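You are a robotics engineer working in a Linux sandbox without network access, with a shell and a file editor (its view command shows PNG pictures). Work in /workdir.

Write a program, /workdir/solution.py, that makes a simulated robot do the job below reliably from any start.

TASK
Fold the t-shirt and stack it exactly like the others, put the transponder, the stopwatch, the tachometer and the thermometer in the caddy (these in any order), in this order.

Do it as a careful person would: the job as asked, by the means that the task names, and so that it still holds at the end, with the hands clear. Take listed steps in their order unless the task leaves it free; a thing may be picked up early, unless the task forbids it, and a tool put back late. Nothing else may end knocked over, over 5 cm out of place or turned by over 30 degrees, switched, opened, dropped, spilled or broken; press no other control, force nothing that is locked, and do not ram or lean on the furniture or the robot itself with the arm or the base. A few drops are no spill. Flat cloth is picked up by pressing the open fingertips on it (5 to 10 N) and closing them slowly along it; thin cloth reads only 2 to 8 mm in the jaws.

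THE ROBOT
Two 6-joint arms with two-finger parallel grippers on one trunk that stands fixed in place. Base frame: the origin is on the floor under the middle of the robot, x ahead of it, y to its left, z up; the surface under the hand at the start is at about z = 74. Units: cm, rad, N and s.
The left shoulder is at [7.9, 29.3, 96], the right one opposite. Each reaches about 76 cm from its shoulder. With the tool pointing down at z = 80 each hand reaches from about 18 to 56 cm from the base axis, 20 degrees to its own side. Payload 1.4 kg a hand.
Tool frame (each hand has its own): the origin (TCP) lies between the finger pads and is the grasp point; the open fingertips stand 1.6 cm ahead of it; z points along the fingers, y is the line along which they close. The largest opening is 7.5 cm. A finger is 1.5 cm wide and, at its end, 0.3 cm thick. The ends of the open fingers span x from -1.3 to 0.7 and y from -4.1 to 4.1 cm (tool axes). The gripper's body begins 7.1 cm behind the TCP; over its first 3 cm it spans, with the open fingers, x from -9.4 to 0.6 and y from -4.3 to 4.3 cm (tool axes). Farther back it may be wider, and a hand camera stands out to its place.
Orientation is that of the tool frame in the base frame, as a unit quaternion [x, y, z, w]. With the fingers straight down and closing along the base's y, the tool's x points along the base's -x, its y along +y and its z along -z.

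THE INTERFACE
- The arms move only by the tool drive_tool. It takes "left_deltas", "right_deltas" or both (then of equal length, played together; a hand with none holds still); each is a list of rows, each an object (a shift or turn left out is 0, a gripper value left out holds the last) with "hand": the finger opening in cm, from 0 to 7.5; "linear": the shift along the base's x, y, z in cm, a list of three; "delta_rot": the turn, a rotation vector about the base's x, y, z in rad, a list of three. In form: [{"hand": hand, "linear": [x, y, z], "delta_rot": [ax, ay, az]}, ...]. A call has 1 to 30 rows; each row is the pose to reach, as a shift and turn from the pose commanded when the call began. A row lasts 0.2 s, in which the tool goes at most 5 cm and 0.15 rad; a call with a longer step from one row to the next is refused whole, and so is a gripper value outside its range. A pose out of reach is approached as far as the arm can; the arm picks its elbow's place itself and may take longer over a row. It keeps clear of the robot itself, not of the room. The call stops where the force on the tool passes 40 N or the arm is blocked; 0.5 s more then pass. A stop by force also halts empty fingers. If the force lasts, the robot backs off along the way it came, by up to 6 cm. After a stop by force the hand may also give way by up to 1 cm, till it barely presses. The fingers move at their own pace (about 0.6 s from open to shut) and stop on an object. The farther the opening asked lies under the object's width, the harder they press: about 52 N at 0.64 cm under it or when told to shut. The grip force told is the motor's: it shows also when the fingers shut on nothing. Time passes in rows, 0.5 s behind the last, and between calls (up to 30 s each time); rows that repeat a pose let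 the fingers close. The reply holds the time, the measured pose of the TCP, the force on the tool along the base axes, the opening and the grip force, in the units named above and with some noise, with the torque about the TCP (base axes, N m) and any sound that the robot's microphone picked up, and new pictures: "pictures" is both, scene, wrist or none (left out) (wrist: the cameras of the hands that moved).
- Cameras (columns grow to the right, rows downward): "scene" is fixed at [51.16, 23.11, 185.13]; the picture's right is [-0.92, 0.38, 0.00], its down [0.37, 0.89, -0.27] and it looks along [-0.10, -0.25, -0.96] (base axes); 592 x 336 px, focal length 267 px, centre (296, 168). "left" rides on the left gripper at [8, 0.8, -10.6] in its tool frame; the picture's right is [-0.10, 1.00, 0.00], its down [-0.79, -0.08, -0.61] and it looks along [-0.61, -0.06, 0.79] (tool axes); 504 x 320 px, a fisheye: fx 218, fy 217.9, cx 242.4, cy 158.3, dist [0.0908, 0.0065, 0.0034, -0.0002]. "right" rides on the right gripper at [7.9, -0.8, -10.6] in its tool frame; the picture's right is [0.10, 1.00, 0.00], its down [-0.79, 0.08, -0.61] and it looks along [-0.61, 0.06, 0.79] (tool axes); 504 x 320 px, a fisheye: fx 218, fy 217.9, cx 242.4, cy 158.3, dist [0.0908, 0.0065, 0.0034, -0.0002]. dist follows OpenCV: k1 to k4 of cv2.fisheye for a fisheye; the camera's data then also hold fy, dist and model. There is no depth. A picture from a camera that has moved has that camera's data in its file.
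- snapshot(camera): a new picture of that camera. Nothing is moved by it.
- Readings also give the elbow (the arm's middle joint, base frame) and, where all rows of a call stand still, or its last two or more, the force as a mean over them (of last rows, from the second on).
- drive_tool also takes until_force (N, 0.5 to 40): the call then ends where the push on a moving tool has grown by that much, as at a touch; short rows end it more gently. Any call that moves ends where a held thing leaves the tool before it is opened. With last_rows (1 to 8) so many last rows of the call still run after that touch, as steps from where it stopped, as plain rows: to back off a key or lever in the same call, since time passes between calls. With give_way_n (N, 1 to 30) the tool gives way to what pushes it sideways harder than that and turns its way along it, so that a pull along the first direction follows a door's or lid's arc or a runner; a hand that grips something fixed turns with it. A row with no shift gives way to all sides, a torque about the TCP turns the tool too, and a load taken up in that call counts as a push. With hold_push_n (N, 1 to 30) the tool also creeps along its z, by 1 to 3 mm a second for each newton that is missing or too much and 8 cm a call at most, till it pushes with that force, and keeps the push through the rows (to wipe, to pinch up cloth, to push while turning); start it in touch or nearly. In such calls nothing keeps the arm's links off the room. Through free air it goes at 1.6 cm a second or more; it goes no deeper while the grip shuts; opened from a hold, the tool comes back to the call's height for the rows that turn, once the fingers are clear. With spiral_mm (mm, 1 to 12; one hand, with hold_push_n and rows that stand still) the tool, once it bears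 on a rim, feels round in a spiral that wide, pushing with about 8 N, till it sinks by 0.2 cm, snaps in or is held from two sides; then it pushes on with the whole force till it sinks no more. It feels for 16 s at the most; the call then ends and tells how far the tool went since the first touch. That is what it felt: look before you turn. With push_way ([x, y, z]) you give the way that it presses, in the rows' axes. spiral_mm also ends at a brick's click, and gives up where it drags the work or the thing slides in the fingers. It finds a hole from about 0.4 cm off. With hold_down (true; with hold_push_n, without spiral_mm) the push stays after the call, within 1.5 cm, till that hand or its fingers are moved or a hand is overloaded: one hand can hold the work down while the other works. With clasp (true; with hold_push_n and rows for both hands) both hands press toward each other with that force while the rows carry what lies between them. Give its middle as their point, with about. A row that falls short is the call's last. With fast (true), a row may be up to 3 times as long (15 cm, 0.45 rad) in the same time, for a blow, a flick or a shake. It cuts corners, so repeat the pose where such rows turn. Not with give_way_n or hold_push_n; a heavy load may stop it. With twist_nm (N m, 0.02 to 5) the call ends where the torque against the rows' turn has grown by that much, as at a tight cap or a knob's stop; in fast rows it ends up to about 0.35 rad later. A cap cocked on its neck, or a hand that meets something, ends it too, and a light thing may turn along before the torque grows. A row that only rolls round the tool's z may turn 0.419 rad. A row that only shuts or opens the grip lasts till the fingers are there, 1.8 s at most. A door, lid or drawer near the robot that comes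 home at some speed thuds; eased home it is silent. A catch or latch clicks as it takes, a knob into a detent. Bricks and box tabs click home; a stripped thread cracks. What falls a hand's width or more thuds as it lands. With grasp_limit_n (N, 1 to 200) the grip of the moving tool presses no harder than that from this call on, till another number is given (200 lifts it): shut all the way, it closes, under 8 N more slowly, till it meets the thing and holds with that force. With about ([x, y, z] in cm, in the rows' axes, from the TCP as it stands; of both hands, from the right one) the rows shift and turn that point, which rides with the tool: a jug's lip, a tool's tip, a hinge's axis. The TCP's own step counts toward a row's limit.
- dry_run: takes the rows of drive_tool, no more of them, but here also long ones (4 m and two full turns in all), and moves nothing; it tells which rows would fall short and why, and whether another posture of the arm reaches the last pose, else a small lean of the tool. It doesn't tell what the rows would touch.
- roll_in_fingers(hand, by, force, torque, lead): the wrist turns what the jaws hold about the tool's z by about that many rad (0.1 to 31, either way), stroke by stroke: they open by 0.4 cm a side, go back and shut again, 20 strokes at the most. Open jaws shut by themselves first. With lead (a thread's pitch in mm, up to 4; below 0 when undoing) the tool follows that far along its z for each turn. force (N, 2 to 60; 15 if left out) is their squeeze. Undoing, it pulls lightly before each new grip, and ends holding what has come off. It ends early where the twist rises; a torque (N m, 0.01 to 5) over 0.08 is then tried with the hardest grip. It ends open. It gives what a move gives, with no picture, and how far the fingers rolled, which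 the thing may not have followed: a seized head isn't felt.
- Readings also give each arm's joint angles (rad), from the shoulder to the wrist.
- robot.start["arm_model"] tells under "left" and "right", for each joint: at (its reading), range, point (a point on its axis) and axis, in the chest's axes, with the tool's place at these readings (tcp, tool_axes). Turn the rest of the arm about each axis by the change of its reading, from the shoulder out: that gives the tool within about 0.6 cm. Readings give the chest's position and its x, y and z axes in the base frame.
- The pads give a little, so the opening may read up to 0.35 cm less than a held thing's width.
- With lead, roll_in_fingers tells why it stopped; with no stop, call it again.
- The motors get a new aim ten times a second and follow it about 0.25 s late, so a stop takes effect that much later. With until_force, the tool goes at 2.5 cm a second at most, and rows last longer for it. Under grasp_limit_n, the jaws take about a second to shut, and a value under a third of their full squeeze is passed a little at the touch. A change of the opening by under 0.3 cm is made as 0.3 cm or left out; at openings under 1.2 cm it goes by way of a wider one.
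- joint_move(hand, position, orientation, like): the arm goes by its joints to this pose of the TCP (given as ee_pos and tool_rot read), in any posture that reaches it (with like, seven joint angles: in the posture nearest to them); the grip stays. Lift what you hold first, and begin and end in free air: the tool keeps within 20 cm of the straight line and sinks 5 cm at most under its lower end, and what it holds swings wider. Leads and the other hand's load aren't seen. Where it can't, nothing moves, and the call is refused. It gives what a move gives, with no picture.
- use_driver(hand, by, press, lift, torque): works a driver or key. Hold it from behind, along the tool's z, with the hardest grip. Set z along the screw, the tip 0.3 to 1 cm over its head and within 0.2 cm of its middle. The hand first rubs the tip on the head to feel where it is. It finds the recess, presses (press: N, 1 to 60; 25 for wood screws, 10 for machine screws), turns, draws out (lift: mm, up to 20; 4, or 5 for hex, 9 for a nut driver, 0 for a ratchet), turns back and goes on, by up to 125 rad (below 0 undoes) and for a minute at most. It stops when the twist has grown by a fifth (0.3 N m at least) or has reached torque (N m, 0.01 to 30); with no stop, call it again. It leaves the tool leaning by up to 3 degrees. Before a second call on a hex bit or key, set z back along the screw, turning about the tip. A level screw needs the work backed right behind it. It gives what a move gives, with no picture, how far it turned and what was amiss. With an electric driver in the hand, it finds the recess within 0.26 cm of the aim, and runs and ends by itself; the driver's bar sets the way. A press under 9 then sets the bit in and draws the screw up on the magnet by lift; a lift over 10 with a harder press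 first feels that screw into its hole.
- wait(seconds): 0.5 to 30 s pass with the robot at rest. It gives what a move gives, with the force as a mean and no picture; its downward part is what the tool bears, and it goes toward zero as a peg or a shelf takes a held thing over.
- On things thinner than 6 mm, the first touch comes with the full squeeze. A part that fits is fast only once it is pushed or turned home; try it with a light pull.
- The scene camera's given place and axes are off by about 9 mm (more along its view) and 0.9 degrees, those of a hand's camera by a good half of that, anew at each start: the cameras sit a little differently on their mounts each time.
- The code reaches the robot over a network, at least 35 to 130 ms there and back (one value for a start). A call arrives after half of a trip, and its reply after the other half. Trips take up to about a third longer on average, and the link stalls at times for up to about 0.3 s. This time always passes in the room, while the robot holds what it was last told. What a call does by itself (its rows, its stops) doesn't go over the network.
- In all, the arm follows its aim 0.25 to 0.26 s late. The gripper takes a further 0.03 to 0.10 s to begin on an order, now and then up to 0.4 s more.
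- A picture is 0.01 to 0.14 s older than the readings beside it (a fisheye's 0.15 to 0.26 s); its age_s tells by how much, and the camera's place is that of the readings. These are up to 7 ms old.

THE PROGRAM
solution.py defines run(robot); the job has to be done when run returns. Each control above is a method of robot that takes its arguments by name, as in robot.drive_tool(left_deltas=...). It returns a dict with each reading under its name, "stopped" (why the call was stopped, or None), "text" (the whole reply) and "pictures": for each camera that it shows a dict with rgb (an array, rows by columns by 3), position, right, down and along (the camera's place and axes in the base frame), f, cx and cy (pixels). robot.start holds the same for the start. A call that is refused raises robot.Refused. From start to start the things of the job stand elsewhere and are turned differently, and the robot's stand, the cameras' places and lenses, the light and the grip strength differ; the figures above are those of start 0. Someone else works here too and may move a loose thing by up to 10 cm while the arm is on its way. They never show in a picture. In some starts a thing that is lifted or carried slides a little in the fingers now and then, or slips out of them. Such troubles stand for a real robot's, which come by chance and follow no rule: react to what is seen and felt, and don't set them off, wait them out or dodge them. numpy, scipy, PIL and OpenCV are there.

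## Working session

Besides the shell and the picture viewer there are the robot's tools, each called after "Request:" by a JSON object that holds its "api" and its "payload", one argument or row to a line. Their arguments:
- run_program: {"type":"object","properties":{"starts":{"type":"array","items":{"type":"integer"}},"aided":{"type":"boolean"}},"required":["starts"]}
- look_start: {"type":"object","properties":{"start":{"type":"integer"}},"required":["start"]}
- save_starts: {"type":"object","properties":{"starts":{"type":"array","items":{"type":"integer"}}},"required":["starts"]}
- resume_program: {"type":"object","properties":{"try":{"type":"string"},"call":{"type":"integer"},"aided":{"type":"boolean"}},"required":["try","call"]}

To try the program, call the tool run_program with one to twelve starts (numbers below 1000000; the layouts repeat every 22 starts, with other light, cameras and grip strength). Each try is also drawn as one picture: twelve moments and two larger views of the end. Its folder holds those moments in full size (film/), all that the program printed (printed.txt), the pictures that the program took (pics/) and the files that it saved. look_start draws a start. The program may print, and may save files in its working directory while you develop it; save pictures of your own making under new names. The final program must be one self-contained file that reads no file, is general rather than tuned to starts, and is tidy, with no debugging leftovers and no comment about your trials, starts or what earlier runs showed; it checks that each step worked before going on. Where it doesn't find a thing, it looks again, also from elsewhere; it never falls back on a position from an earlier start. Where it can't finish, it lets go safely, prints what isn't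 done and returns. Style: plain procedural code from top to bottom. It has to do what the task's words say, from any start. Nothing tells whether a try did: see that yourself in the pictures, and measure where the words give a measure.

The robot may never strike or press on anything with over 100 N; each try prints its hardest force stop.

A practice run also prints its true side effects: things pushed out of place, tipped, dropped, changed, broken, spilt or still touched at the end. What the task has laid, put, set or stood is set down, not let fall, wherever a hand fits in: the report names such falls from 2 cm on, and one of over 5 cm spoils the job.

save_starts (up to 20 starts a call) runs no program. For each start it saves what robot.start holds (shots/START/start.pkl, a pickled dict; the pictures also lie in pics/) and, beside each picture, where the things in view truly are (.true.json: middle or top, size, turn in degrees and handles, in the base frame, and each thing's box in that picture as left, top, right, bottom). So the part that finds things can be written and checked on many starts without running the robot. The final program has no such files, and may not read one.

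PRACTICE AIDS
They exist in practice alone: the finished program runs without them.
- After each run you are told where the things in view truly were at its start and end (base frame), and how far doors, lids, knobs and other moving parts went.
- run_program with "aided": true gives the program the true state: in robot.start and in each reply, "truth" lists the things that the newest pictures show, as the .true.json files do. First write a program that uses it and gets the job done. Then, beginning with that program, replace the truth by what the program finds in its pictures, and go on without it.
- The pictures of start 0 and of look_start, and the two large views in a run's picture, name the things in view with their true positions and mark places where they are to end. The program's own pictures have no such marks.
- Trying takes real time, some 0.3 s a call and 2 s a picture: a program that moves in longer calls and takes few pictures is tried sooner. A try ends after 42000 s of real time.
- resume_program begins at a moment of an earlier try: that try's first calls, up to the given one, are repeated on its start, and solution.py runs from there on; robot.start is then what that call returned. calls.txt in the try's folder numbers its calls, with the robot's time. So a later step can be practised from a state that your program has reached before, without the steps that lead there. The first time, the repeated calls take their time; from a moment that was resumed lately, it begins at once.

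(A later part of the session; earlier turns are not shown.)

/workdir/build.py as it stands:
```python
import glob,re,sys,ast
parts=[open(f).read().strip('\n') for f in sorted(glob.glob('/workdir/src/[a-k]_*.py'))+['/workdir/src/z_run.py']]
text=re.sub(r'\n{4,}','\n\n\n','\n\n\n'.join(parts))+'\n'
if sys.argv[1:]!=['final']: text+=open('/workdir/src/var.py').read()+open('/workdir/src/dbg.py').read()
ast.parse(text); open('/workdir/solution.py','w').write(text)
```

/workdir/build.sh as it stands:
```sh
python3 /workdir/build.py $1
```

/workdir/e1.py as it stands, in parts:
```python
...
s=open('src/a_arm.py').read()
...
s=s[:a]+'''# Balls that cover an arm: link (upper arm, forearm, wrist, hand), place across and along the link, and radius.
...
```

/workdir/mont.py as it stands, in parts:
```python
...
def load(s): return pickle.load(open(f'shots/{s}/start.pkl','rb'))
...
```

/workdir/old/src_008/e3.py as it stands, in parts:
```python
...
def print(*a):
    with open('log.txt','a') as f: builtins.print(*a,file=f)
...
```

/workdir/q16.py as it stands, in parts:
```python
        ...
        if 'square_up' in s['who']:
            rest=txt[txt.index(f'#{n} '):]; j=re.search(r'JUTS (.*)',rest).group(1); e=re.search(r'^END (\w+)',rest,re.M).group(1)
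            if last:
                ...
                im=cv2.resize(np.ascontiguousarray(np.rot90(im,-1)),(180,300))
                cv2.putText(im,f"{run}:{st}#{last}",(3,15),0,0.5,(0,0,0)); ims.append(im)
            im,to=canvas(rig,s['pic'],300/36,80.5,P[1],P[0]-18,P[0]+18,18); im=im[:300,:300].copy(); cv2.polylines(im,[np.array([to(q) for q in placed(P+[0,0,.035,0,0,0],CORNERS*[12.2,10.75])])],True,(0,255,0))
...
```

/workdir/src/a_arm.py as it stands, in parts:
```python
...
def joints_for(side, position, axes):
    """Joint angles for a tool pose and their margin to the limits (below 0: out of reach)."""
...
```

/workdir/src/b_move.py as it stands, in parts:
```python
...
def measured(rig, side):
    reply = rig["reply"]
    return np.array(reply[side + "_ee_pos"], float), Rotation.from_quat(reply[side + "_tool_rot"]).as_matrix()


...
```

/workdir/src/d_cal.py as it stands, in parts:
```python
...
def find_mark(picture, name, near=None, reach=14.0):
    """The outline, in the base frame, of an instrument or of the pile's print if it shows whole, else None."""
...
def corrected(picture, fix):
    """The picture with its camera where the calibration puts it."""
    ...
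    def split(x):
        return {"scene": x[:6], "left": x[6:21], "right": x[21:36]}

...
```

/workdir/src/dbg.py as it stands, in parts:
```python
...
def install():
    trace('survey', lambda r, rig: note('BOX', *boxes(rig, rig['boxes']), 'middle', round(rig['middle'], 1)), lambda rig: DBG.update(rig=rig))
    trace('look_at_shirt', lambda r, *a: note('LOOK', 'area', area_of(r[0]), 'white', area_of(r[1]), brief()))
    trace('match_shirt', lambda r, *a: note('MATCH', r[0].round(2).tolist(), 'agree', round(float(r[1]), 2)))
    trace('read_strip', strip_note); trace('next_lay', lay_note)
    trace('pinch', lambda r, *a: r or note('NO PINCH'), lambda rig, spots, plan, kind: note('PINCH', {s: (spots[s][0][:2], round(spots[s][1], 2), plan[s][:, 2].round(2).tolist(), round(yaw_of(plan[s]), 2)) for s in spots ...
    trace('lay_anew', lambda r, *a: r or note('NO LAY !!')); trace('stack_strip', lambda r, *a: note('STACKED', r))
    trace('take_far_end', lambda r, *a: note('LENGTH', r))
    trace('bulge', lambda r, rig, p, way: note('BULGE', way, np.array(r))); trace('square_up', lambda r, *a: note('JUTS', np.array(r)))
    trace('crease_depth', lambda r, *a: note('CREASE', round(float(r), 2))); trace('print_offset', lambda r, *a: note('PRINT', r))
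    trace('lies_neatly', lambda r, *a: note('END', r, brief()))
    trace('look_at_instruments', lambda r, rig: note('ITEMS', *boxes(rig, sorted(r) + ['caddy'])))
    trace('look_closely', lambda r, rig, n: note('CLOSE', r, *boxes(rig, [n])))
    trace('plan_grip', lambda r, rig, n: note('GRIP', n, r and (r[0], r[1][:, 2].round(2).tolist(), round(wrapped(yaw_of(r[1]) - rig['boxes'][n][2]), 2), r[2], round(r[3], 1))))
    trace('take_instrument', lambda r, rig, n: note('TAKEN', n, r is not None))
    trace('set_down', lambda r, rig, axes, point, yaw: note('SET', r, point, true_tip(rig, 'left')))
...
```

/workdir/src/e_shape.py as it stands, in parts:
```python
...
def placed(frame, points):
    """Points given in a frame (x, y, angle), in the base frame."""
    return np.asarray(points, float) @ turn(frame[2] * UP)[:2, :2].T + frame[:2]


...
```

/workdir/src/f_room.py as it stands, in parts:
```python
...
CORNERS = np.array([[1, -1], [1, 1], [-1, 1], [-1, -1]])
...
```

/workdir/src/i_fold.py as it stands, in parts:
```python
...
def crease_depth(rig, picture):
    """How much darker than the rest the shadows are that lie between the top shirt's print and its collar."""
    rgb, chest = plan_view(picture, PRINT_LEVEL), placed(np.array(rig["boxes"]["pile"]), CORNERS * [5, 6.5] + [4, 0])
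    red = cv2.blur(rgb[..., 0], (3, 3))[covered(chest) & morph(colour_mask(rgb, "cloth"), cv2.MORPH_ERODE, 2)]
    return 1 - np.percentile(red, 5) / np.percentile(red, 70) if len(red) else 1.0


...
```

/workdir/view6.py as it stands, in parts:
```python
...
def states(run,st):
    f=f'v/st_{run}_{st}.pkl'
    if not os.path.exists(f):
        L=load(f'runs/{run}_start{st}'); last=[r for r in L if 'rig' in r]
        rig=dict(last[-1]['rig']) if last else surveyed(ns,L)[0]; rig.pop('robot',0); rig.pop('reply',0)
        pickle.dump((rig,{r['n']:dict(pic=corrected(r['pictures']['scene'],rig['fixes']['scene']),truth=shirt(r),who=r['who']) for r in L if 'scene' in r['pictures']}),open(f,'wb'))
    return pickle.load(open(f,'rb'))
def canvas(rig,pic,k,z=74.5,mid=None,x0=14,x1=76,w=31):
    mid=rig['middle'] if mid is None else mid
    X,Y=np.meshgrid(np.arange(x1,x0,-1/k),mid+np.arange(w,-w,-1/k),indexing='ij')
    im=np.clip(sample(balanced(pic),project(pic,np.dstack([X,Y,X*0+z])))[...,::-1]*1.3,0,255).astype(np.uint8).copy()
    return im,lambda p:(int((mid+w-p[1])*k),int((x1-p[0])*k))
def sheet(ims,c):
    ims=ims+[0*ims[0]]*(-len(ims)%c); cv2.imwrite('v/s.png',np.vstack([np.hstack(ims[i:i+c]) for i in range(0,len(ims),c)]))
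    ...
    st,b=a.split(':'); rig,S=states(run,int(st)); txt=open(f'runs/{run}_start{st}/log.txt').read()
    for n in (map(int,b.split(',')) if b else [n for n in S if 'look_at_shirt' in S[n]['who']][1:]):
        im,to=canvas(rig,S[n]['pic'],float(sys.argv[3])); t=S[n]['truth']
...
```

```bash
cd /workdir && export OMP_NUM_THREADS=1 && sleep 60; cut -c1-260 v/t8.txt; cat > y5.py <<'E'
# crease_depth / print_offset on logged pictures
from view6 import *
import glob
for run in sys.argv[1:]:
  for d in sorted(glob.glob(f'runs/{run}_start*'),key=lambda d:int(d.split('start')[1])):
    st=int(d.split('start')[1]); rig,S=states(run,st); P=np.array(rig['boxes']['pile']); L=load(d)
    first=[r for r in L if 'right' in r['pictures'] and 'survey' in r['who']][0]; p=first['pictures']['right']; tool=measured({'reply':L[first['n']-1]},'right')
    w=corrected(dict(p,side='right',tool=tool,joints=joints_for('right',*tool)[0]),rig['fixes']['right'])
    print(st,[round(float(crease_depth(rig,s['pic'])),2) for n,s in S.items() if 'square_up' in s['who']],'orig',round(float(crease_depth(rig,list(S.values())[1]['pic'])),2),'wrist',(tool[0][:2]-P[:2]).round(1),find_mark(w,'print',P) is not None)
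E
python y5.py 025
```

```text
0  the l28s10t0-> [59. 34.]  tra l0s90t0-> [46. 34.] |  tac l0s-10t0  tra l0s0t0  the l21s0t0  sto l0s0t0 sim 118.2 6
1  the l21s0t0-> [60. 28.]  tra l0s0t0-> [52. 28.] |  tra l0s0t0  the l21s0t0  sto l0s-0t0  tac l0s0t0 sim 121.4 6
2  the l21s10t0-> [59. 32.]  tra l0s0t0-> [43. 32.] |  tra l0s0t0  the l21s0t0  sto l0s0t0  tac l0s0t0 sim 120.8 6
3  the l0s-10t0-> [58. 37.]  tra l0s0t0-> [44. 37.] |  tra l0s0t0  the l14s0t0  sto l21s0t0  tac l0s0t0 sim 126.8 6
4  tra l34s0t0-> [56. 32.]  the l0s0t0-> [50. 27.] |  tra l14s0t0  the l0s0t0  sto l14s0t0  tac l0s0t0 sim 120.6 6
5  the l14s0t0-> [50. 40.]  tra l0s0t0-> [47. 47.] |  tra l0s0t0  the l0s0t0  sto l21s-0t0  tac l50s23t-0.3-> [48. 47.]  tac l0s0t0 sim 141.6 8
6  the l0s0t0-> [43. 37.]  tra l0s-0t0-> [51. 42.] |  tra l7s0t0  the l0s0t0  sto l7s0t0  tac l21s0t0 sim 119.2 6
7  the l7s-0t0-> [60. 37.]  tra l0s0t0-> [42. 43.] |  tra l0s0t0  the l21s0t0  sto l7s0t0  tac l0s0t0 sim 121.6 6
8  the l23s-14t0.17-> [56. 30.]  tra l0s0t0-> [54. 37.] |  tra l7s0t0  the l14s0t0  sto l21s31t0  tac l0s0t0 sim 122.4 6
9  the l21s0t0-> [54. 42.] |  tra l0s0t0  the l14s0t0  sto l0s-10t0  tac l10s21t-0.17 sim 113.6 5
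10  the l0s0t0-> [52. 45.]  tra l0s0t0-> [53. 52.] |  tra l14s0t0  the l7s0t0  sto l0s0t0  tac l42s17t-0.17-> [53. 46.]  tac l14s0t0 sim 140.2 7
11  tra l0s0t0-> [51. 28.]  the l21s0t0-> [55. 35.] |  tra l0s0t0  the l7s0t0  sto l41s0t0-> [55. 28.]  tac l14s10t0-> [43. 37.]  sto l7s0t0  tac l0s0t0 sim 157.2 8
12  the l7s0t0-> [54. 34.]  tra l0s-0t0-> [53. 40.]  tac l36s-26t0.17-> [62. 40.] |  tra l7s0t0  the l7s0t0  sto l0s0t0  tac l21s0t0 sim 138.8 7
13  the l0s0t0-> [50. 28.]  tra l0s0t0-> [42. 33.] |  tra l0s0t0  the l0s0t0  sto l7s0t0  tac l28s0t0-> [55. 28.]  tac l7s0t0 sim 136.8 6
14  tra l14s0t0-> [45. 27.]  the l10s10t0.17-> [59. 27.] |  tra l0s0t0  the l21s0t0  sto l10s-21t-0.17  tac l0s0t0 sim 124.2 6
15  the l0s0t0-> [51. 32.]  tra l0s0t0-> [42. 32.] |  tra l0s0t0  the l0s0t0  sto l14s-10t0  tac l14s0t0 sim 118.6 6
16  the l0s0t0-> [52. 40.]  tra l0s0t0-> [43. 38.]  sto l23s-3t0.17-> [52. 48.] |  tra l0s0t0  the l7s0t0  sto l7s0t0  tac l0s10t0 sim 143.2 7
17  the l14s0t0-> [47. 35.]  tra l0s0t0-> [47. 29.] |  tra l0s0t0  the l0s0t0  sto l0s0t0  tac l7s0t0 sim 121.0 5
18  the l23s-3t0.17-> [53. 41.]  tra l0s0t0-> [44. 39.] |  tra l0s0t0  the l7s0t0  sto l21s-10t0  tac l28s0t0-> [55. 39.]  tac l14s0t0 sim 141.2 6
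19  the l14s0t0-> [56. 37.]  tra l0s0t0-> [48. 37.] |  tra l0s0t0  the l14s0t0  sto l0s0t0  tac l21s0t0 sim 121.4 6
20  the l0s0t0-> [54. 27.]  tra l0s0t0-> [42. 27.] |  tra l0s0t0  the l7s0t0  sto l41s41t0-> [55. 38.]  tac l0s0t0  sto l14s0t0 sim 138.8 6
21  the l34s0t0-> [59. 28.]  tra l0s0t0-> [44. 28.] |  tra l0s0t0  the l21s0t0  sto l34s21t0-> [42. 30.]  tac l0s0t0  sto l0s0t0 sim 141.0 6
57 [0.14] orig 0.19 wrist [-3.3  0.8] True
58 [0.19, 0.14] orig 0.16 wrist [-5.1 -0.5] True
59 [0.2] orig 0.17 wrist [-3.8  0.5] True
60 [0.25] orig 0.17 wrist [-3.4  1.3] True
61 [0.15] orig 0.19 wrist [-4.3 -0.1] True
62 [0.28] orig 0.19 wrist [-1.8 -2.7] True
63 [0.2] orig 0.17 wrist [-4.1  1.9] True
64 [0.16] orig 0.19 wrist [-1.8  1.7] True
65 [0.33] orig 0.19 wrist [-4.3  0.8] True
66 [0.19] orig 0.18 wrist [-3.2  1.2] True
67 [0.14, 0.23, 0.28, 0.23, 0.14] orig 0.19 wrist [-1.3  9. ] True
68 [0.14] orig 0.18 wrist [-3.3  2. ] True
```

```bash
cd /workdir && sh build.sh && mkdir -p old/026 && cp src/* solution.py old/026/
```

```text
(no output)
```

Request:
{"api": "run_program", "payload": {
  "starts": [69,70,71,72,73,74,75,76,77,78,87,89],
  "aided": false
}}

```text
start 69: the program ran to its end; ended at 925 s after 626 calls; force stops 0; side effects: none; picture: runs/026_start69/film.png
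truly, at the start (base frame, cm): orange club t-shirt middle [44.0, 5.3, 77.7], its own corners (two of the hem, then the upper outer ends) [[45.2, -1.5, 74.2], [42.2, 2.9, 74.2], [43.0, 16.3, 74.1], [50.3, 3.9, 74.5]], the middle of its top edge [44.7, 8.7, 79.8], 16% lying open; transponder middle [44.0, 33.5, 74.8], turned -105.0 degrees; race caddy top [28.2, 41.7, 74.4], turned -90.0 degrees; stopwatch middle [55.4, 50.1, 74.8], turned -87.0 degrees; tachometer middle [51.2, 43.2, 74.9], turned 72.0 degrees; thermometer middle [59.4, 32.2, 74.9], turned -13.0 degrees; caddy middle [28.2, 41.7, 75.7], turned -90.0 degrees; folded club t-shirt middle [30.1, -32.8, 77.1], turned -89.0 degrees; folded club t-shirt middle [29.9, -33.6, 75.0], turned -91.0 degrees
truly, at the end (base frame, cm): orange club t-shirt middle [28.1, -31.7, 79.5], its own corners (two of the hem, then the upper outer ends) [[38.8, -27.6, 78.3], [33.0, -40.5, 78.7], [36.8, -32.2, 79.1], [26.2, -31.7, 78.7]], the middle of its top edge [40.3, -28.9, 78.9], 30% lying open; transponder middle [32.4, 38.6, 75.2], turned -88.0 degrees; race caddy top [28.5, 42.1, 74.4], turned -89.0 degrees; stopwatch middle [25.7, 39.0, 75.2], turned 3.0 degrees; tachometer middle [25.3, 45.5, 75.3], turned -178.0 degrees; thermometer middle [31.6, 44.4, 75.3], turned -179.0 degrees; folded club t-shirt middle [30.1, -32.8, 77.1], turned -89.0 degrees; caddy middle [28.5, 42.1, 75.7], turned -89.0 degrees
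truly, parts that move: bit case lid turns from 0 (shut) to 180 (open) degrees: 180 at the start, 180 to 180 on the way, 180 at the end

start 70: the program ran to its end; ended at 359 s after 266 calls; force stops 0; side effects: none; picture: runs/026_start70/film.png
truly, at the start (base frame, cm): orange club t-shirt middle [44.0, -4.7, 77.7], its own corners (two of the hem, then the upper outer ends) [[45.2, -11.5, 74.2], [42.2, -7.1, 74.2], [43.0, 6.3, 74.1], [50.3, -6.1, 74.5]], the middle of its top edge [44.7, -1.3, 79.8], 16% lying open; transponder middle [64.3, 21.9, 74.8], turned -147.0 degrees; race caddy top [28.2, 31.7, 74.4], turned -90.0 degrees; stopwatch middle [55.1, 39.6, 74.8], turned -80.0 degrees; tachometer middle [42.2, 31.2, 74.9], turned -6.0 degrees; thermometer middle [48.8, 25.7, 74.9], turned -32.0 degrees; caddy middle [28.2, 31.7, 75.7], turned -90.0 degrees; folded club t-shirt middle [30.1, -42.8, 77.1], turned -89.0 degrees; folded club t-shirt middle [29.9, -43.6, 75.0], turned -91.0 degrees
truly, at the end (base frame, cm): orange club t-shirt middle [28.1, -41.0, 80.0], its own corners (two of the hem, then the upper outer ends) [[35.8, -37.6, 78.4], [33.3, -40.4, 78.8], [34.5, -40.0, 79.2], [32.4, -39.5, 79.5]], the middle of its top edge [41.8, -39.3, 78.2], 26% lying open; transponder middle [32.8, 28.2, 75.2], turned -93.0 degrees; race caddy top [28.3, 31.7, 74.4], turned -90.0 degrees; stopwatch middle [25.9, 28.6, 75.2], turned 1.0 degrees; tachometer middle [25.4, 35.4, 75.3], turned -2.0 degrees; thermometer middle [31.8, 35.1, 75.3], turned -1.0 degrees; caddy middle [28.3, 31.7, 75.7], turned -90.0 degrees; folded club t-shirt middle [30.1, -42.8, 77.1], turned -89.0 degrees; folded club t-shirt middle [29.9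, -43.6, 75.0], turned -91.0 degrees
truly, parts that move: bit case lid turns from 0 (shut) to 180 (open) degrees: 180 at the start, 180 to 180 on the way, 180 at the end

start 71: the program ran to its end; ended at 424 s after 317 calls; force stops 0; side effects: none; picture: runs/026_start71/film.png
truly, at the start (base frame, cm): orange club t-shirt middle [47.0, 7.7, 77.7], its own corners (two of the hem, then the upper outer ends) [[45.8, 14.5, 74.2], [48.8, 10.0, 74.2], [48.0, -3.3, 74.1], [40.7, 9.1, 74.5]], the middle of its top edge [46.3, 4.3, 79.8], 17% lying open; transponder middle [46.2, 33.2, 74.8], turned -71.0 degrees; race caddy top [33.2, 41.7, 74.4], turned -90.0 degrees; stopwatch middle [59.9, 41.8, 74.8], turned 97.0 degrees; tachometer middle [47.4, 55.3, 74.9], turned 98.0 degrees; thermometer middle [57.7, 32.3, 74.9], turned -62.0 degrees; caddy middle [33.2, 41.7, 75.7], turned -90.0 degrees; folded club t-shirt middle [37.8, -32.0, 77.1], turned -87.0 degrees; folded club t-shirt middle [37.7, -32.6, 75.0], turned -90.0 degrees
truly, at the end (base frame, cm): orange club t-shirt middle [36.5, -32.5, 79.9], its own corners (two of the hem, then the upper outer ends) [[46.6, -28.3, 78.9], [44.0, -37.5, 78.3], [44.5, -32.6, 79.9], [40.2, -30.8, 78.6]], the middle of its top edge [48.6, -32.9, 78.3], 27% lying open; transponder middle [36.7, 37.7, 75.2], turned 91.0 degrees; race caddy top [33.2, 41.7, 74.4], turned -90.0 degrees; stopwatch middle [30.4, 38.1, 75.2], turned 180.0 degrees; tachometer middle [29.8, 44.8, 75.3], turned 0.0 degrees; thermometer middle [35.9, 44.6, 75.3], turned 0.0 degrees; folded club t-shirt middle [37.8, -32.0, 77.1], turned -87.0 degrees; folded club t-shirt middle [37.7, -32.6, 75.0], turned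 -90.0 degrees; caddy middle [33.2, 41.7, 75.7], turned -90.0 degrees
truly, parts that move: bit case lid turns from 0 (shut) to 180 (open) degrees: 180 at the start, 180 to 180 on the way, 180 at the end

start 72: the program ran to its end; ended at 482 s after 347 calls; force stops 0; side effects: none; picture: runs/026_start72/film.png
truly, at the start (base frame, cm): orange club t-shirt middle [44.0, 0.3, 77.7], its own corners (two of the hem, then the upper outer ends) [[45.2, -6.5, 74.2], [42.2, -2.0, 74.2], [43.0, 11.3, 74.1], [50.3, -1.1, 74.5]], the middle of its top edge [44.7, 3.7, 79.8], 16% lying open; transponder middle [43.3, 28.9, 74.8], turned 20.0 degrees; race caddy top [28.2, 36.7, 74.4], turned -90.0 degrees; stopwatch middle [53.9, 34.3, 74.8], turned 107.0 degrees; tachometer middle [62.2, 32.8, 74.9], turned -78.0 degrees; thermometer middle [51.7, 26.2, 74.9], turned 130.0 degrees; caddy middle [28.2, 36.7, 75.7], turned -90.0 degrees; folded club t-shirt middle [32.0, -37.2, 77.1], turned -94.0 degrees; folded club t-shirt middle [31.7, -38.4, 75.0], turned -96.0 degrees
truly, at the end (base frame, cm): orange club t-shirt middle [30.7, -36.7, 79.8], its own corners (two of the hem, then the upper outer ends) [[41.7, -32.4, 79.4], [38.1, -44.1, 78.6], [36.3, -38.3, 79.4], [36.3, -36.1, 78.7]], the middle of its top edge [42.1, -37.3, 78.5], 28% lying open; transponder middle [32.6, 33.0, 75.2], turned 92.0 degrees; race caddy top [29.4, 36.6, 74.4], turned -90.0 degrees; stopwatch middle [26.1, 33.0, 75.2], turned 179.0 degrees; tachometer middle [26.2, 40.1, 75.3], turned 0.0 degrees; thermometer middle [32.7, 38.5, 75.3], turned -180.0 degrees; folded club t-shirt middle [32.0, -37.2, 77.1], turned -94.0 degrees; caddy middle [29.4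, 36.6, 75.7], turned -90.0 degrees; folded club t-shirt middle [31.7, -38.4, 75.0], turned -96.0 degrees
truly, parts that move: bit case lid turns from 0 (shut) to 180 (open) degrees: 180 at the start, 180 to 180 on the way, 180 at the end

start 73: the program ran to its end; ended at 442 s after 332 calls; force stops 0; side effects: none; picture: runs/026_start73/film.png
truly, at the start (base frame, cm): orange club t-shirt middle [44.0, 5.3, 77.7], its own corners (two of the hem, then the upper outer ends) [[45.2, -1.5, 74.2], [42.2, 2.9, 74.2], [43.0, 16.3, 74.1], [50.3, 3.9, 74.5]], the middle of its top edge [44.7, 8.7, 79.8], 16% lying open; transponder middle [41.6, 33.3, 74.8], turned -40.0 degrees; race caddy top [28.2, 41.7, 74.4], turned -90.0 degrees; stopwatch middle [50.6, 48.0, 74.8], turned 93.0 degrees; tachometer middle [49.8, 37.8, 74.9], turned -80.0 degrees; thermometer middle [53.9, 29.7, 74.9], turned 82.0 degrees; caddy middle [28.2, 41.7, 75.7], turned -90.0 degrees; folded club t-shirt middle [29.9, -32.2, 77.1], turned -88.0 degrees; folded club t-shirt middle [29.7, -33.0, 75.0], turned -91.0 degrees
truly, at the end (base frame, cm): orange club t-shirt middle [27.1, -31.6, 80.0], its own corners (two of the hem, then the upper outer ends) [[36.4, -27.9, 78.3], [34.0, -33.5, 78.5], [34.2, -35.4, 79.2], [32.2, -29.2, 80.0]], the middle of its top edge [40.7, -30.9, 78.3], 27% lying open; transponder middle [31.6, 37.9, 75.2], turned 90.0 degrees; race caddy top [28.0, 41.7, 74.4], turned -90.0 degrees; stopwatch middle [25.4, 38.7, 75.2], turned -176.0 degrees; tachometer middle [25.8, 45.1, 75.3], turned 1.0 degrees; thermometer middle [31.3, 43.6, 75.3], turned -179.0 degrees; folded club t-shirt middle [29.8, -32.5, 77.1], turned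 -89.0 degrees; folded club t-shirt middle [29.7, -33.1, 75.0], turned -91.0 degrees; caddy middle [28.0, 41.7, 75.7], turned -90.0 degrees
truly, parts that move: bit case lid turns from 0 (shut) to 180 (open) degrees: 180 at the start, 180 to 180 on the way, 180 at the end

start 74: the program ran to its end; ended at 427 s after 312 calls; force stops 0; side effects: none; picture: runs/026_start74/film.png
truly, at the start (base frame, cm): orange club t-shirt middle [42.0, -2.3, 77.7], its own corners (two of the hem, then the upper outer ends) [[40.8, 4.5, 74.2], [43.8, 0.0, 74.2], [43.0, -13.3, 74.1], [35.7, -0.9, 74.5]], the middle of its top edge [41.3, -5.7, 79.8], 17% lying open; transponder middle [53.3, 21.9, 74.8], turned 101.0 degrees; race caddy top [28.2, 31.7, 74.4], turned -90.0 degrees; stopwatch middle [47.3, 41.0, 74.8], turned -34.0 degrees; tachometer middle [47.1, 32.0, 74.9], turned 1.0 degrees; thermometer middle [62.6, 22.6, 74.9], turned 158.0 degrees; caddy middle [28.2, 31.7, 75.7], turned -90.0 degrees; folded club t-shirt middle [29.0, -42.2, 77.1], turned -88.0 degrees; folded club t-shirt middle [28.8, -43.0, 75.0], turned -91.0 degrees
truly, at the end (base frame, cm): orange club t-shirt middle [29.9, -43.0, 79.8], its own corners (two of the hem, then the upper outer ends) [[41.0, -38.2, 79.9], [37.5, -50.6, 78.8], [38.5, -42.6, 78.8], [34.9, -44.2, 79.6]], the middle of its top edge [41.7, -43.2, 77.7], 26% lying open; transponder middle [31.5, 27.2, 75.2], turned 90.0 degrees; race caddy top [28.2, 31.7, 74.4], turned -90.0 degrees; stopwatch middle [25.2, 28.6, 75.2], turned -24.0 degrees; tachometer middle [26.5, 34.3, 75.3], turned 1.0 degrees; thermometer middle [31.1, 33.1, 75.3], turned 179.0 degrees; caddy middle [28.2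, 31.7, 75.7], turned -90.0 degrees; folded club t-shirt middle [29.0, -42.2, 77.1], turned -88.0 degrees; folded club t-shirt middle [28.8, -43.0, 75.0], turned -91.0 degrees
truly, parts that move: bit case lid turns from 0 (shut) to 180 (open) degrees: 180 at the start, 180 to 180 on the way, 180 at the end

start 75: the program ran to its end; ended at 465 s after 327 calls; force stops 0; side effects: none; picture: runs/026_start75/film.png
truly, at the start (base frame, cm): orange club t-shirt middle [42.0, 7.7, 77.7], its own corners (two of the hem, then the upper outer ends) [[40.8, 14.5, 74.2], [43.8, 10.0, 74.2], [43.0, -3.3, 74.1], [35.7, 9.1, 74.5]], the middle of its top edge [41.3, 4.3, 79.8], 17% lying open; transponder middle [47.8, 36.0, 74.8], turned -71.0 degrees; race caddy top [28.2, 41.7, 74.4], turned -90.0 degrees; stopwatch middle [43.4, 45.5, 74.8], turned -99.0 degrees; tachometer middle [43.7, 53.5, 74.9], turned -145.0 degrees; thermometer middle [61.8, 34.0, 74.9], turned 114.0 degrees; caddy middle [28.2, 41.7, 75.7], turned -90.0 degrees; folded club t-shirt middle [31.1, -33.0, 77.1], turned -91.0 degrees; folded club t-shirt middle [30.8, -33.9, 75.0], turned -93.0 degrees
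truly, at the end (base frame, cm): orange club t-shirt middle [29.7, -33.5, 79.8], its own corners (two of the hem, then the upper outer ends) [[39.5, -28.9, 79.1], [38.3, -39.9, 79.0], [37.8, -34.4, 78.9], [34.5, -35.4, 79.4]], the middle of its top edge [41.7, -33.5, 78.3], 26% lying open; transponder middle [31.7, 37.5, 75.2], turned 90.0 degrees; race caddy top [28.2, 41.7, 74.4], turned -90.0 degrees; stopwatch middle [25.1, 38.4, 75.2], turned 13.0 degrees; tachometer middle [23.7, 45.0, 75.3], turned 179.0 degrees; thermometer middle [31.2, 43.5, 75.3], turned 179.0 degrees; folded club t-shirt middle [31.1, -33.0, 77.1], turned -91.0 degrees; folded club t-shirt middle [30.8, -33.9, 75.0], turned -93.0 degrees; caddy middle [28.2, 41.7, 75.7], turned -90.0 degrees
truly, parts that move: bit case lid turns from 0 (shut) to 180 (open) degrees: 180 at the start, 180 to 180 on the way, 180 at the end

start 76: the program ran to its end; ended at 412 s after 310 calls; force stops 0; side effects: none; picture: runs/026_start76/film.png
truly, at the start (base frame, cm): orange club t-shirt middle [43.9, 12.5, 77.5], its own corners (two of the hem, then the upper outer ends) [[35.8, 12.9, 74.2], [43.4, 14.8, 74.1], [45.6, 2.7, 74.1], [37.8, 19.8, 74.3]], the middle of its top edge [53.0, 7.2, 74.1], 17% lying open; transponder middle [43.1, 40.7, 74.8], turned -5.0 degrees; race caddy top [28.2, 46.7, 74.4], turned -90.0 degrees; stopwatch middle [44.0, 50.7, 74.8], turned -44.0 degrees; tachometer middle [66.4, 47.5, 74.9], turned 44.0 degrees; thermometer middle [52.1, 35.9, 74.9], turned -164.0 degrees; caddy middle [28.2, 46.7, 75.7], turned -90.0 degrees; folded club t-shirt middle [30.6, -21.0, 77.1], turned -87.0 degrees; folded club t-shirt middle [30.6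, -21.6, 75.0], turned -89.0 degrees
truly, at the end (base frame, cm): orange club t-shirt middle [29.9, -19.6, 79.9], its own corners (two of the hem, then the upper outer ends) [[38.6, -12.5, 78.3], [34.8, -23.5, 78.3], [40.0, -26.1, 78.5], [33.1, -19.4, 79.9]], the middle of its top edge [40.7, -14.2, 78.3], 29% lying open; transponder middle [32.1, 42.3, 75.2], turned 91.0 degrees; race caddy top [28.4, 46.7, 74.4], turned -90.0 degrees; stopwatch middle [25.7, 43.2, 75.2], turned 0.0 degrees; tachometer middle [25.4, 49.3, 75.3], turned -179.0 degrees; thermometer middle [31.8, 49.1, 75.3], turned 1.0 degrees; folded club t-shirt middle [30.6, -21.0, 77.1], turned -87.0 degrees; folded club t-shirt middle [30.6, -21.6, 75.0], turned -89.0 degrees; caddy middle [28.4, 46.7, 75.7], turned -90.0 degrees
truly, parts that move: bit case lid turns from 0 (shut) to 180 (open) degrees: 180 at the start, 180 to 180 on the way, 180 at the end

start 77: the program ran to its end; ended at 424 s after 333 calls; force stops 0; side effects: none; picture: runs/026_start77/film.png
truly, at the start (base frame, cm): orange club t-shirt middle [42.1, -4.5, 77.5], its own corners (two of the hem, then the upper outer ends) [[50.2, -5.0, 74.2], [42.6, -6.8, 74.1], [40.4, 5.3, 74.1], [48.2, -11.8, 74.3]], the middle of its top edge [33.0, 0.8, 74.1], 17% lying open; transponder middle [51.3, 22.0, 74.8], turned 65.0 degrees; race caddy top [28.2, 31.7, 74.4], turned -90.0 degrees; stopwatch middle [69.4, 28.4, 74.8], turned 88.0 degrees; tachometer middle [43.7, 43.1, 74.9], turned 36.0 degrees; thermometer middle [59.5, 22.5, 74.9], turned -110.0 degrees; caddy middle [28.2, 31.7, 75.7], turned -90.0 degrees; folded club t-shirt middle [29.7, -39.5, 77.1], turned -91.0 degrees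; folded club t-shirt middle [29.5, -40.5, 75.0], turned -94.0 degrees
truly, at the end (base frame, cm): orange club t-shirt middle [29.1, -39.2, 79.6], its own corners (two of the hem, then the upper outer ends) [[39.9, -33.9, 78.7], [38.8, -48.6, 79.2], [34.0, -41.0, 78.7], [33.0, -40.4, 78.7]], the middle of its top edge [41.7, -38.0, 78.1], 29% lying open; transponder middle [31.8, 28.0, 75.2], turned 92.0 degrees; race caddy top [28.2, 31.7, 74.4], turned -90.0 degrees; stopwatch middle [25.4, 28.9, 75.2], turned -177.0 degrees; tachometer middle [25.0, 35.6, 75.3], turned -178.0 degrees; thermometer middle [31.5, 35.0, 75.3], turned 2.0 degrees; caddy middle [28.2, 31.7, 75.7], turned -90.0 degrees; folded club t-shirt middle [29.5, -40.5, 75.0], turned -94.0 degrees
truly, parts that move: bit case lid turns from 0 (shut) to 180 (open) degrees: 180 at the start, 180 to 180 on the way, 180 at the end

start 78: the program ran to its end; ended at 589 s after 440 calls; force stops 0; side effects: none; picture: runs/026_start78/film.png
truly, at the start (base frame, cm): orange club t-shirt middle [42.0, 2.7, 77.7], its own corners (two of the hem, then the upper outer ends) [[40.8, 9.5, 74.2], [43.8, 5.0, 74.2], [43.0, -8.3, 74.1], [35.7, 4.1, 74.5]], the middle of its top edge [41.3, -0.7, 79.8], 17% lying open; transponder middle [45.9, 30.0, 74.8], turned -88.0 degrees; race caddy top [28.2, 36.7, 74.4], turned -90.0 degrees; stopwatch middle [44.7, 37.9, 74.8], turned 149.0 degrees; tachometer middle [66.9, 32.7, 74.9], turned -13.0 degrees; thermometer middle [53.4, 23.9, 74.9], turned -122.0 degrees; caddy middle [28.2, 36.7, 75.7], turned -90.0 degrees; folded club t-shirt middle [30.1, -33.9, 77.1], turned -85.0 degrees; folded club t-shirt middle [30.3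, -34.5, 75.0], turned -88.0 degrees
truly, at the end (base frame, cm): orange club t-shirt middle [28.1, -34.0, 79.8], its own corners (two of the hem, then the upper outer ends) [[35.4, -26.0, 78.3], [33.7, -41.2, 78.3], [31.2, -39.1, 79.0], [32.6, -26.9, 79.3]], the middle of its top edge [40.8, -28.9, 78.3], 29% lying open; transponder middle [30.9, 32.8, 75.2], turned 90.0 degrees; race caddy top [27.7, 36.8, 74.4], turned -90.0 degrees; stopwatch middle [24.4, 31.7, 75.2], turned -176.0 degrees; tachometer middle [22.7, 39.7, 75.3], turned 1.0 degrees; thermometer middle [27.7, 39.3, 75.3], turned 3.0 degrees; folded club t-shirt middle [30.1, -33.9, 77.1], turned -85.0 degrees; folded club t-shirt middle [30.3, -34.5, 75.0], turned -88.0 degrees; caddy middle [27.7, 36.8, 75.7], turned -90.0 degrees
truly, parts that move: bit case lid turns from 0 (shut) to 180 (open) degrees: 180 at the start, 180 to 180 on the way, 180 at the end

start 87: the program ran to its end; ended at 595 s after 465 calls; force stops 0; side effects: none; picture: runs/026_start87/film.png
truly, at the start (base frame, cm): orange club t-shirt middle [43.9, -2.5, 77.5], its own corners (two of the hem, then the upper outer ends) [[35.8, -2.0, 74.2], [43.4, -0.2, 74.1], [45.6, -12.3, 74.1], [37.8, 4.8, 74.3]], the middle of its top edge [53.0, -7.8, 74.1], 17% lying open; transponder middle [48.0, 25.8, 74.8], turned -82.0 degrees; race caddy top [28.2, 31.7, 74.4], turned -90.0 degrees; stopwatch middle [56.0, 42.5, 74.8], turned 132.0 degrees; tachometer middle [50.1, 33.9, 74.9], turned 12.0 degrees; thermometer middle [68.3, 23.1, 74.9], turned 106.0 degrees; caddy middle [28.2, 31.7, 75.7], turned -90.0 degrees; folded club t-shirt middle [30.7, -40.3, 77.1], turned -86.0 degrees
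truly, at the end (base frame, cm): orange club t-shirt middle [29.3, -39.5, 79.7], its own corners (two of the hem, then the upper outer ends) [[40.4, -32.6, 78.6], [40.3, -44.6, 78.8], [36.9, -38.2, 79.0], [32.4, -41.4, 79.5]], the middle of its top edge [40.3, -36.7, 79.6], 27% lying open; transponder middle [31.8, 28.2, 75.2], turned 91.0 degrees; race caddy top [28.2, 31.9, 74.4], turned -90.0 degrees; stopwatch middle [25.0, 28.7, 75.2], turned -173.0 degrees; tachometer middle [24.3, 35.4, 75.3], turned 1.0 degrees; thermometer middle [31.3, 33.7, 75.3], turned -180.0 degrees; caddy middle [28.2, 31.9, 75.7], turned -90.0 degrees; folded club t-shirt middle [30.7, -40.3, 77.1], turned -86.0 degrees; folded club t-shirt middle [30.8, -40.9, 75.0], turned -89.0 degrees
truly, parts that move: bit case lid turns from 0 (shut) to 180 (open) degrees: 180 at the start, 180 to 180 on the way, 180 at the end

start 89: the program ran to its end; ended at 495 s after 345 calls; force stops 1, the hardest at 44 N; side effects: none; picture: runs/026_start89/film.png
truly, at the start (base frame, cm): orange club t-shirt middle [42.1, -4.5, 77.5], its own corners (two of the hem, then the upper outer ends) [[50.2, -5.0, 74.2], [42.6, -6.8, 74.1], [40.4, 5.3, 74.1], [48.2, -11.8, 74.3]], the middle of its top edge [33.0, 0.8, 74.1], 17% lying open; transponder middle [51.3, 25.2, 74.8], turned -5.0 degrees; race caddy top [28.2, 31.7, 74.4], turned -90.0 degrees; stopwatch middle [44.9, 30.3, 74.8], turned 82.0 degrees; tachometer middle [53.6, 36.7, 74.9], turned -153.0 degrees; thermometer middle [60.6, 24.1, 74.9], turned 121.0 degrees; caddy middle [28.2, 31.7, 75.7], turned -90.0 degrees; folded club t-shirt middle [28.9, -39.5, 77.1], turned -89.0 degrees; folded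 club t-shirt middle [28.7, -40.3, 75.0], turned -92.0 degrees
truly, at the end (base frame, cm): orange club t-shirt middle [29.2, -39.2, 79.5], its own corners (two of the hem, then the upper outer ends) [[40.4, -30.0, 78.9], [36.5, -49.4, 78.5], [35.3, -42.9, 79.7], [34.1, -39.2, 79.5]], the middle of its top edge [41.6, -36.8, 77.1], 31% lying open; transponder middle [30.3, 27.3, 75.2], turned 93.0 degrees; race caddy top [27.6, 31.9, 74.4], turned -89.0 degrees; stopwatch middle [23.9, 27.7, 75.2], turned -177.0 degrees; tachometer middle [22.6, 33.3, 76.2], turned 1.0 degrees; thermometer middle [29.6, 33.6, 75.3], turned -177.0 degrees; caddy middle [27.6, 31.9, 75.7], turned -89.0 degrees; folded club t-shirt middle [28.9, -39.6, 77.1], turned -89.0 degrees; folded club t-shirt middle [28.7, -40.3, 75.0], turned -92.0 degrees
truly, parts that move: bit case lid turns from 0 (shut) to 180 (open) degrees: 180 at the start, 180 to 180 on the way, 180 at the end
```

```bash
cd /workdir && for d in runs/026_start*; do echo $d $(cat $d/printed.txt | head -3) $(grep -a "^#" $d/log.txt | tail -1 | cut -c1-30); grep -a "^STRIP\|^JUTS\|^CREASE\|^PRINT\|^END\|^BULGE\|^STACKED False\|!!" $d/log.txt | cut -c1-210 | tr '\n' '|' | sed 's/|STRIP/\nSTRIP/g; s/|#/\n#/g'; echo; done | cut -c1-520
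```

```text
runs/026_start69 #376 t=924.5 real=7315 overvie
STRIP False [7.5 8.3 9.  9.2 9.  8.4 8. ] [10.   8.8  8.   7.5  7.   9.1  9.7] neck 0.21 [0.1 0. ] v [-0.   2.5 47.7] umax 10.0 white 15.0625
STRIP True [9.2 9.7 9.8 9.6 9.3 9.2 9. ] [10.3  9.3  9.3  9.2  8.9  8.8 10.1] neck 0.08 [0.8 0. ] v [ 0.4  0.7 47.2] umax 10.4 white 59.875
#171 t=442.7 real=4490 stack_strip/pinch_middle/pinch R[51.3 12.3 77.7] F[2 2 1] g2.44/1  !! ['stopped in row 4 (right hand): the held thing left the tool; the commanded pose is now the measured one']|BULGE [0, 1] [4.5 1.8]|BULGE [0, -1] [0.6 0.2]|BULGE [0, 1] [4.1 1.5]|BULGE [0, -1] [0.6 0.2]|BULGE [0, 1] [4.1 1.4]|BULGE [0, -1] [0.6 0.2]|BULGE [0, 1] [4.  1.4]|BULGE [0, -1] [0.6 0.3]|JUTS [4.  0.6]|BULGE [1, 0] [-0.1 11.9]|END False None
STRIP True [ 9.6 10.5 10.4 10.  10.   9.8  9.4] [10.6 10.1 10.   9.9  9.7  9.7  9.9] neck 0.1 [0.1 0. ] v [-1.   0.4 47.4] umax 10.7 white 59.1875|BULGE [0, 1] [ 1.9 -1.8]|BULGE [0, -1] [ 2.4 -1.7]|BULGE [0, 1] [ 1.9 -1.7]|BULGE [0, -1] [ 0.9 -1.1]|BULGE [0, 1] [ 1.9 -2. ]|BULGE [0, -1] [ 0.9 -1.2]|BULGE [0, 1] [ 1.9 -2.1]|BULGE [0, -1] [ 0.9 -0.9]|JUTS [1.9 0.9]|BULGE [1, 0] [-0.8 11.2]|CREASE 0.17|PRINT [ 0.2 -1.1]|END True None|
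runs/026_start70 #162 t=359.0 real=2900 overvie
STRIP True [8.  9.  9.4 9.5 9.3 9.1 8.5] [ 9.5  9.5  8.7  8.1  7.9  8.7 10.5] neck 0.08 [1.3 0. ] v [-0.4  0.5 47.1] umax 10.7 white 56.9375|BULGE [0, 1] [1.3 1.5]|BULGE [0, -1] [0.2 0.7]|JUTS [1.3 0.2]|BULGE [1, 0] [ 0.3 12. ]|CREASE 0.27|PRINT [ 0.7 -1.5]|END True None|
runs/026_start71 #190 t=423.6 real=3330 overvie
STRIP True [9.5 9.6 9.5 9.5 9.3 9.5 9.5] [11.1  9.4  8.6  9.   9.2  9.6 10.1] neck 0.07 [-0.7 -0. ] v [-0.8  0.3 47.2] umax 11.1 white 61.3125|BULGE [0, 1] [-0.8  2.3]|BULGE [0, -1] [0.6 3.8]|JUTS [-0.8  0.6]|BULGE [1, 0] [-0.2 11.5]|CREASE 0.15|PRINT [ 0.6 -0.9]|END True None|
runs/026_start72 #210 t=482.0 real=4050 overvie
#17 t=17.9 real=19 survey L[46.  22.4 86.8] F[-5  1 -2] g0.0/41 R[ 32.  -32.4  93.7] F[0 0 1] g0.0/42  !! ['stopped in row 9 (left hand): the arm was blocked; the commanded pose is now the measured one']
STRIP True [ 9.7 10.2 10.3 10.3  9.9  9.5  9. ] [10.6  9.8  9.9  9.9  9.7  9.6  9.5] neck 0.19 [-0.5  0. ] v [-0.5  0.4 47.3] umax 10.6 white 63.25|BULGE [0, 1] [0.7 3.5]|BULGE [0, -1] [1.3 2.4]|JUTS [0.7 1.3]|BULGE [1, 0] [-0.5 11.3]|CREASE 0.14|PRINT [ 0.5 -1.1]|END True None|
runs/026_start73 #204 t=441.5 real=3215 overvie
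STRIP True [ 9.   9.8 10.2 10.5 10.4 10.1  9.7] [ 9.5  9.6  9.7  9.9 10.2 10.4 10.2] neck 0.25 [0. 0.] v [-1.9 -1.6 47.2] umax 10.5 white 65.375|BULGE [0, 1] [2.1 2.6]|BULGE [0, -1] [0.2 1.7]|BULGE [0, 1] [1.6 2.2]|BULGE [0, -1] [0.4 1.5]|BULGE [0, 1] [1.6 2.2]|BULGE [0, -1] [0.4 1.5]|BULGE [0, 1] [1.5 2.2]|BULGE [0, -1] [0.4 1.5]|JUTS [1.5 0.4]|BULGE [1, 0] [ 0.  11.9]|CREASE 0.22|PRINT [-2.1 -1.1]|END True None
#185 t=403.3 real=3176 fill_caddy/set_down L[24.5 46.2 81.5] F[2 0 0] g3.33/28  !! ['the left forearm leant on something, up to 7 N']
#186 t=404.7 real=3178 fill_caddy/set_down/touch_down L[24.7 46.5 80.3] F[0 0 1] g3.33/27  !! ['the left forearm leant on something, up to 16 N', 'stopped in row 4 (left hand): the arm was blocked; the commande|
runs/026_start74 #193 t=427.4 real=3160 overvie
STRIP True [9.3 9.4 9.1 9.1 8.9 8.8 8.6] [10.6  8.5  8.7  8.8  8.8  8.8  8.9] neck 0.14 [-0.6  0. ] v [-0.6 -0.  47.3] umax 10.6 white 64.0|BULGE [0, 1] [-0.1  3.5]|BULGE [0, -1] [2.1 6.4]|BULGE [0, 1] [-0.1  3.3]|BULGE [0, -1] [0.8 1.8]|JUTS [-0.1  0.8]|BULGE [1, 0] [ 1.4 13.4]|CREASE 0.1|PRINT [ 2.9 -0.6]|END True None|
runs/026_start75 #200 t=464.6 real=3154 overvie
STRIP True [8.4 8.8 8.9 9.2 9.1 8.7 8.3] [10.1  8.   8.2  8.3  8.2  8.6  9.8] neck 0.25 [0.4 0. ] v [-1.1 -0.5 47.6] umax 10.2 white 64.375|BULGE [0, 1] [-0.2  2.9]|BULGE [0, -1] [2.  5.4]|BULGE [0, 1] [-0.2  2.8]|BULGE [0, -1] [1.7 5.4]|BULGE [0, 1] [-0.2  2.9]|BULGE [0, -1] [1.7 5.4]|BULGE [0, 1] [-0.2  2.8]|BULGE [0, -1] [1.7 5.3]|JUTS [-0.2  1.7]|BULGE [1, 0] [-0.5 11.3]|CREASE 0.14|PRINT [ 0.3 -1.1]|END True None
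#171 t=399.7 real=3089 fill_caddy/take_instrument L[44.  53.2 80.3] F[-3 -1 -1] g0.1/0  !! ['stopped in row 6 (left hand): the held thing left the tool; the commanded pose is now the measured one']|
runs/026_start76 #188 t=412.3 real=3119 overvie
STRIP True [ 9.8 10.2 10.4 10.4 10.   9.6  8.8] [10.2 10.2 10.2  9.8  9.6  9.5  9.8] neck 0.31 [0.2 0. ] v [-1.7 -0.7 47.1] umax 10.4 white 61.75|BULGE [0, 1] [2.1 0.2]|BULGE [0, -1] [0.2 1.5]|BULGE [0, 1] [ 0.8 -2.9]|BULGE [0, -1] [0.2 1.4]|JUTS [0.8 0.2]|BULGE [1, 0] [ 0.7 12.7]|CREASE 0.21|PRINT [1.3 1. ]|END True None|
runs/026_start77 #201 t=424.3 real=2967 overvie
STRIP True [10.2 10.3 10.3 10.1  9.9  9.7  9.4] [10.7 10.3 10.2 10.1 10.   9.8  9.7] neck 0.17 [-0.6  0. ] v [-1.4 -0.4 47.2] umax 10.9 white 60.0|BULGE [0, 1] [ 1.6 -1.3]|BULGE [0, -1] [1.5 4.1]|BULGE [0, 1] [1.  0.7]|BULGE [0, -1] [1.1 4.7]|JUTS [1.  1.1]|BULGE [1, 0] [ 0.4 12.2]|CREASE 0.27|PRINT [0.3 1.4]|END True None|
runs/026_start78 #270 t=589.1 real=3606 overvie
STRIP True [ 9.4 10.  10.4 10.3 10.1 10.   9.4] [10.8 10.   9.6  9.6  9.4  9.3 10.7] neck 0.22 [-0.5 -0. ] v [ 0.3  0.8 47.8] umax 10.8 white 58.8125|BULGE [0, 1] [ 0.8 -1.3]|BULGE [0, -1] [ 1.9 -6.4]|BULGE [0, 1] [ 0.8 -1.9]|BULGE [0, -1] [ 2.  -8.4]|BULGE [0, 1] [ 0.8 -2.1]|BULGE [0, -1] [ 2.  -9.7]|BULGE [0, 1] [ 0.8 -1.8]|BULGE [0, -1] [ 1.7 -8.6]|JUTS [0.8 1.7]|BULGE [1, 0] [ 0. 12.]|CREASE 0.21|PRINT [ 2.5 -2.4]|END True None|
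runs/026_start87 #288 t=595.3 real=4300 overvie
STRIP True [9.5 9.6 9.7 9.7 9.6 9.4 9.2] [10.7  9.   9.2  9.3  9.2  9.4  9.8] neck 0.14 [-0.4  0. ] v [-0.6  0.4 47.5] umax 10.7 white 64.6875|BULGE [0, 1] [1.1 5. ]|BULGE [0, -1] [0.3 1.9]|JUTS [1.1 0.3]|BULGE [1, 0] [-0.5 11.6]|CREASE 0.12|PRINT [-0.1  1.2]|END True None|
runs/026_start89 #205 t=495.2 real=3941 overvie
STRIP True [10.3 10.8 10.8 10.3 10.   9.5  9.4] [11.  10.8 10.6 10.2  9.8  9.8  9.5] neck 0.16 [-1.7  0. ] v [-0.5  0.5 47.5] umax 11.0 white 59.875|BULGE [0, 1] [2.  5.1]|BULGE [0, -1] [2.  1.8]|BULGE [0, 1] [ 1.4 -4.5]|BULGE [0, -1] [ 1.3 -0.1]|JUTS [1.4 1.3]|BULGE [1, 0] [ 1.2 13. ]|CREASE 0.16|PRINT [2.6 1.6]|END True None
#196 t=478.8 real=3921 fill_caddy/set_down/touch_down L[21.9 34.7 78.8] F[0 0 3] g3.35/28  !! ['stopped in row 18 (left hand): the force on the tool passed its limit at 44 N (the readings are from after the sto|
```

```bash
cd /workdir && export OMP_NUM_THREADS=1 && cat > q20.py <<'E'
# strips and how they ended on the pile (scene view and the two last wrist views)
from view6 import *
import glob
ims=[]
for run in sys.argv[1:2]:
  for d in sorted(glob.glob(f'runs/{run}_start*'),key=lambda d:int(d.split('start')[1])):
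    st=int(d.split('start')[1]); txt=open(d+'/log.txt').read()
    if 'JUTS' not in txt or sys.argv[2:] and str(st) not in sys.argv[2:]: continue
    rig,S=states(run,st); P=np.array(rig['boxes']['pile']); last=None; L=load(d)
    for n,s in S.items():
        if 'look_at_shirt' in s['who']: last=n
        if s['who']=='lies_neatly':
            rest=txt[txt.index(f'#{n} '):]; e=re.search(r'^END (\w+)',rest,re.M).group(1)
            im,to=canvas(rig,S[last]['pic'],5,75.2,None,26,62,30)
            a=cv2.resize(np.ascontiguousarray(np.rot90(im,-1)),(180,300)); cv2.putText(a,f"{run}:{st}#{last}",(3,15),0,0.5,(0,0,0))
            im,to=canvas(rig,s['pic'],300/36,80.5,P[1],P[0]-18,P[0]+18,18); im=im[:300,:300].copy(); cv2.polylines(im,[np.array([to(q) for q in placed(P,CORNERS*[12.2,10.75])])],True,(0,255,0))
            cv2.putText(im,f"#{n} {e}",(3,15),0,0.5,(0,255,255))
            w=[r['pictures']['right']['rgb'][:240,:,::-1] for r in L[:n] if 'right' in r['pictures']][-2:]
            ims.append(np.hstack([a,im,cv2.resize(w[0][:,50:260],(240,300)),cv2.resize(w[1][:,215:425],(240,300))]))
sheet(ims,2)
E
python q20.py 026; python -c "
import cv2; print(cv2.imread('v/s.png').shape)"
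```

```text
(2100, 1920, 3)
```

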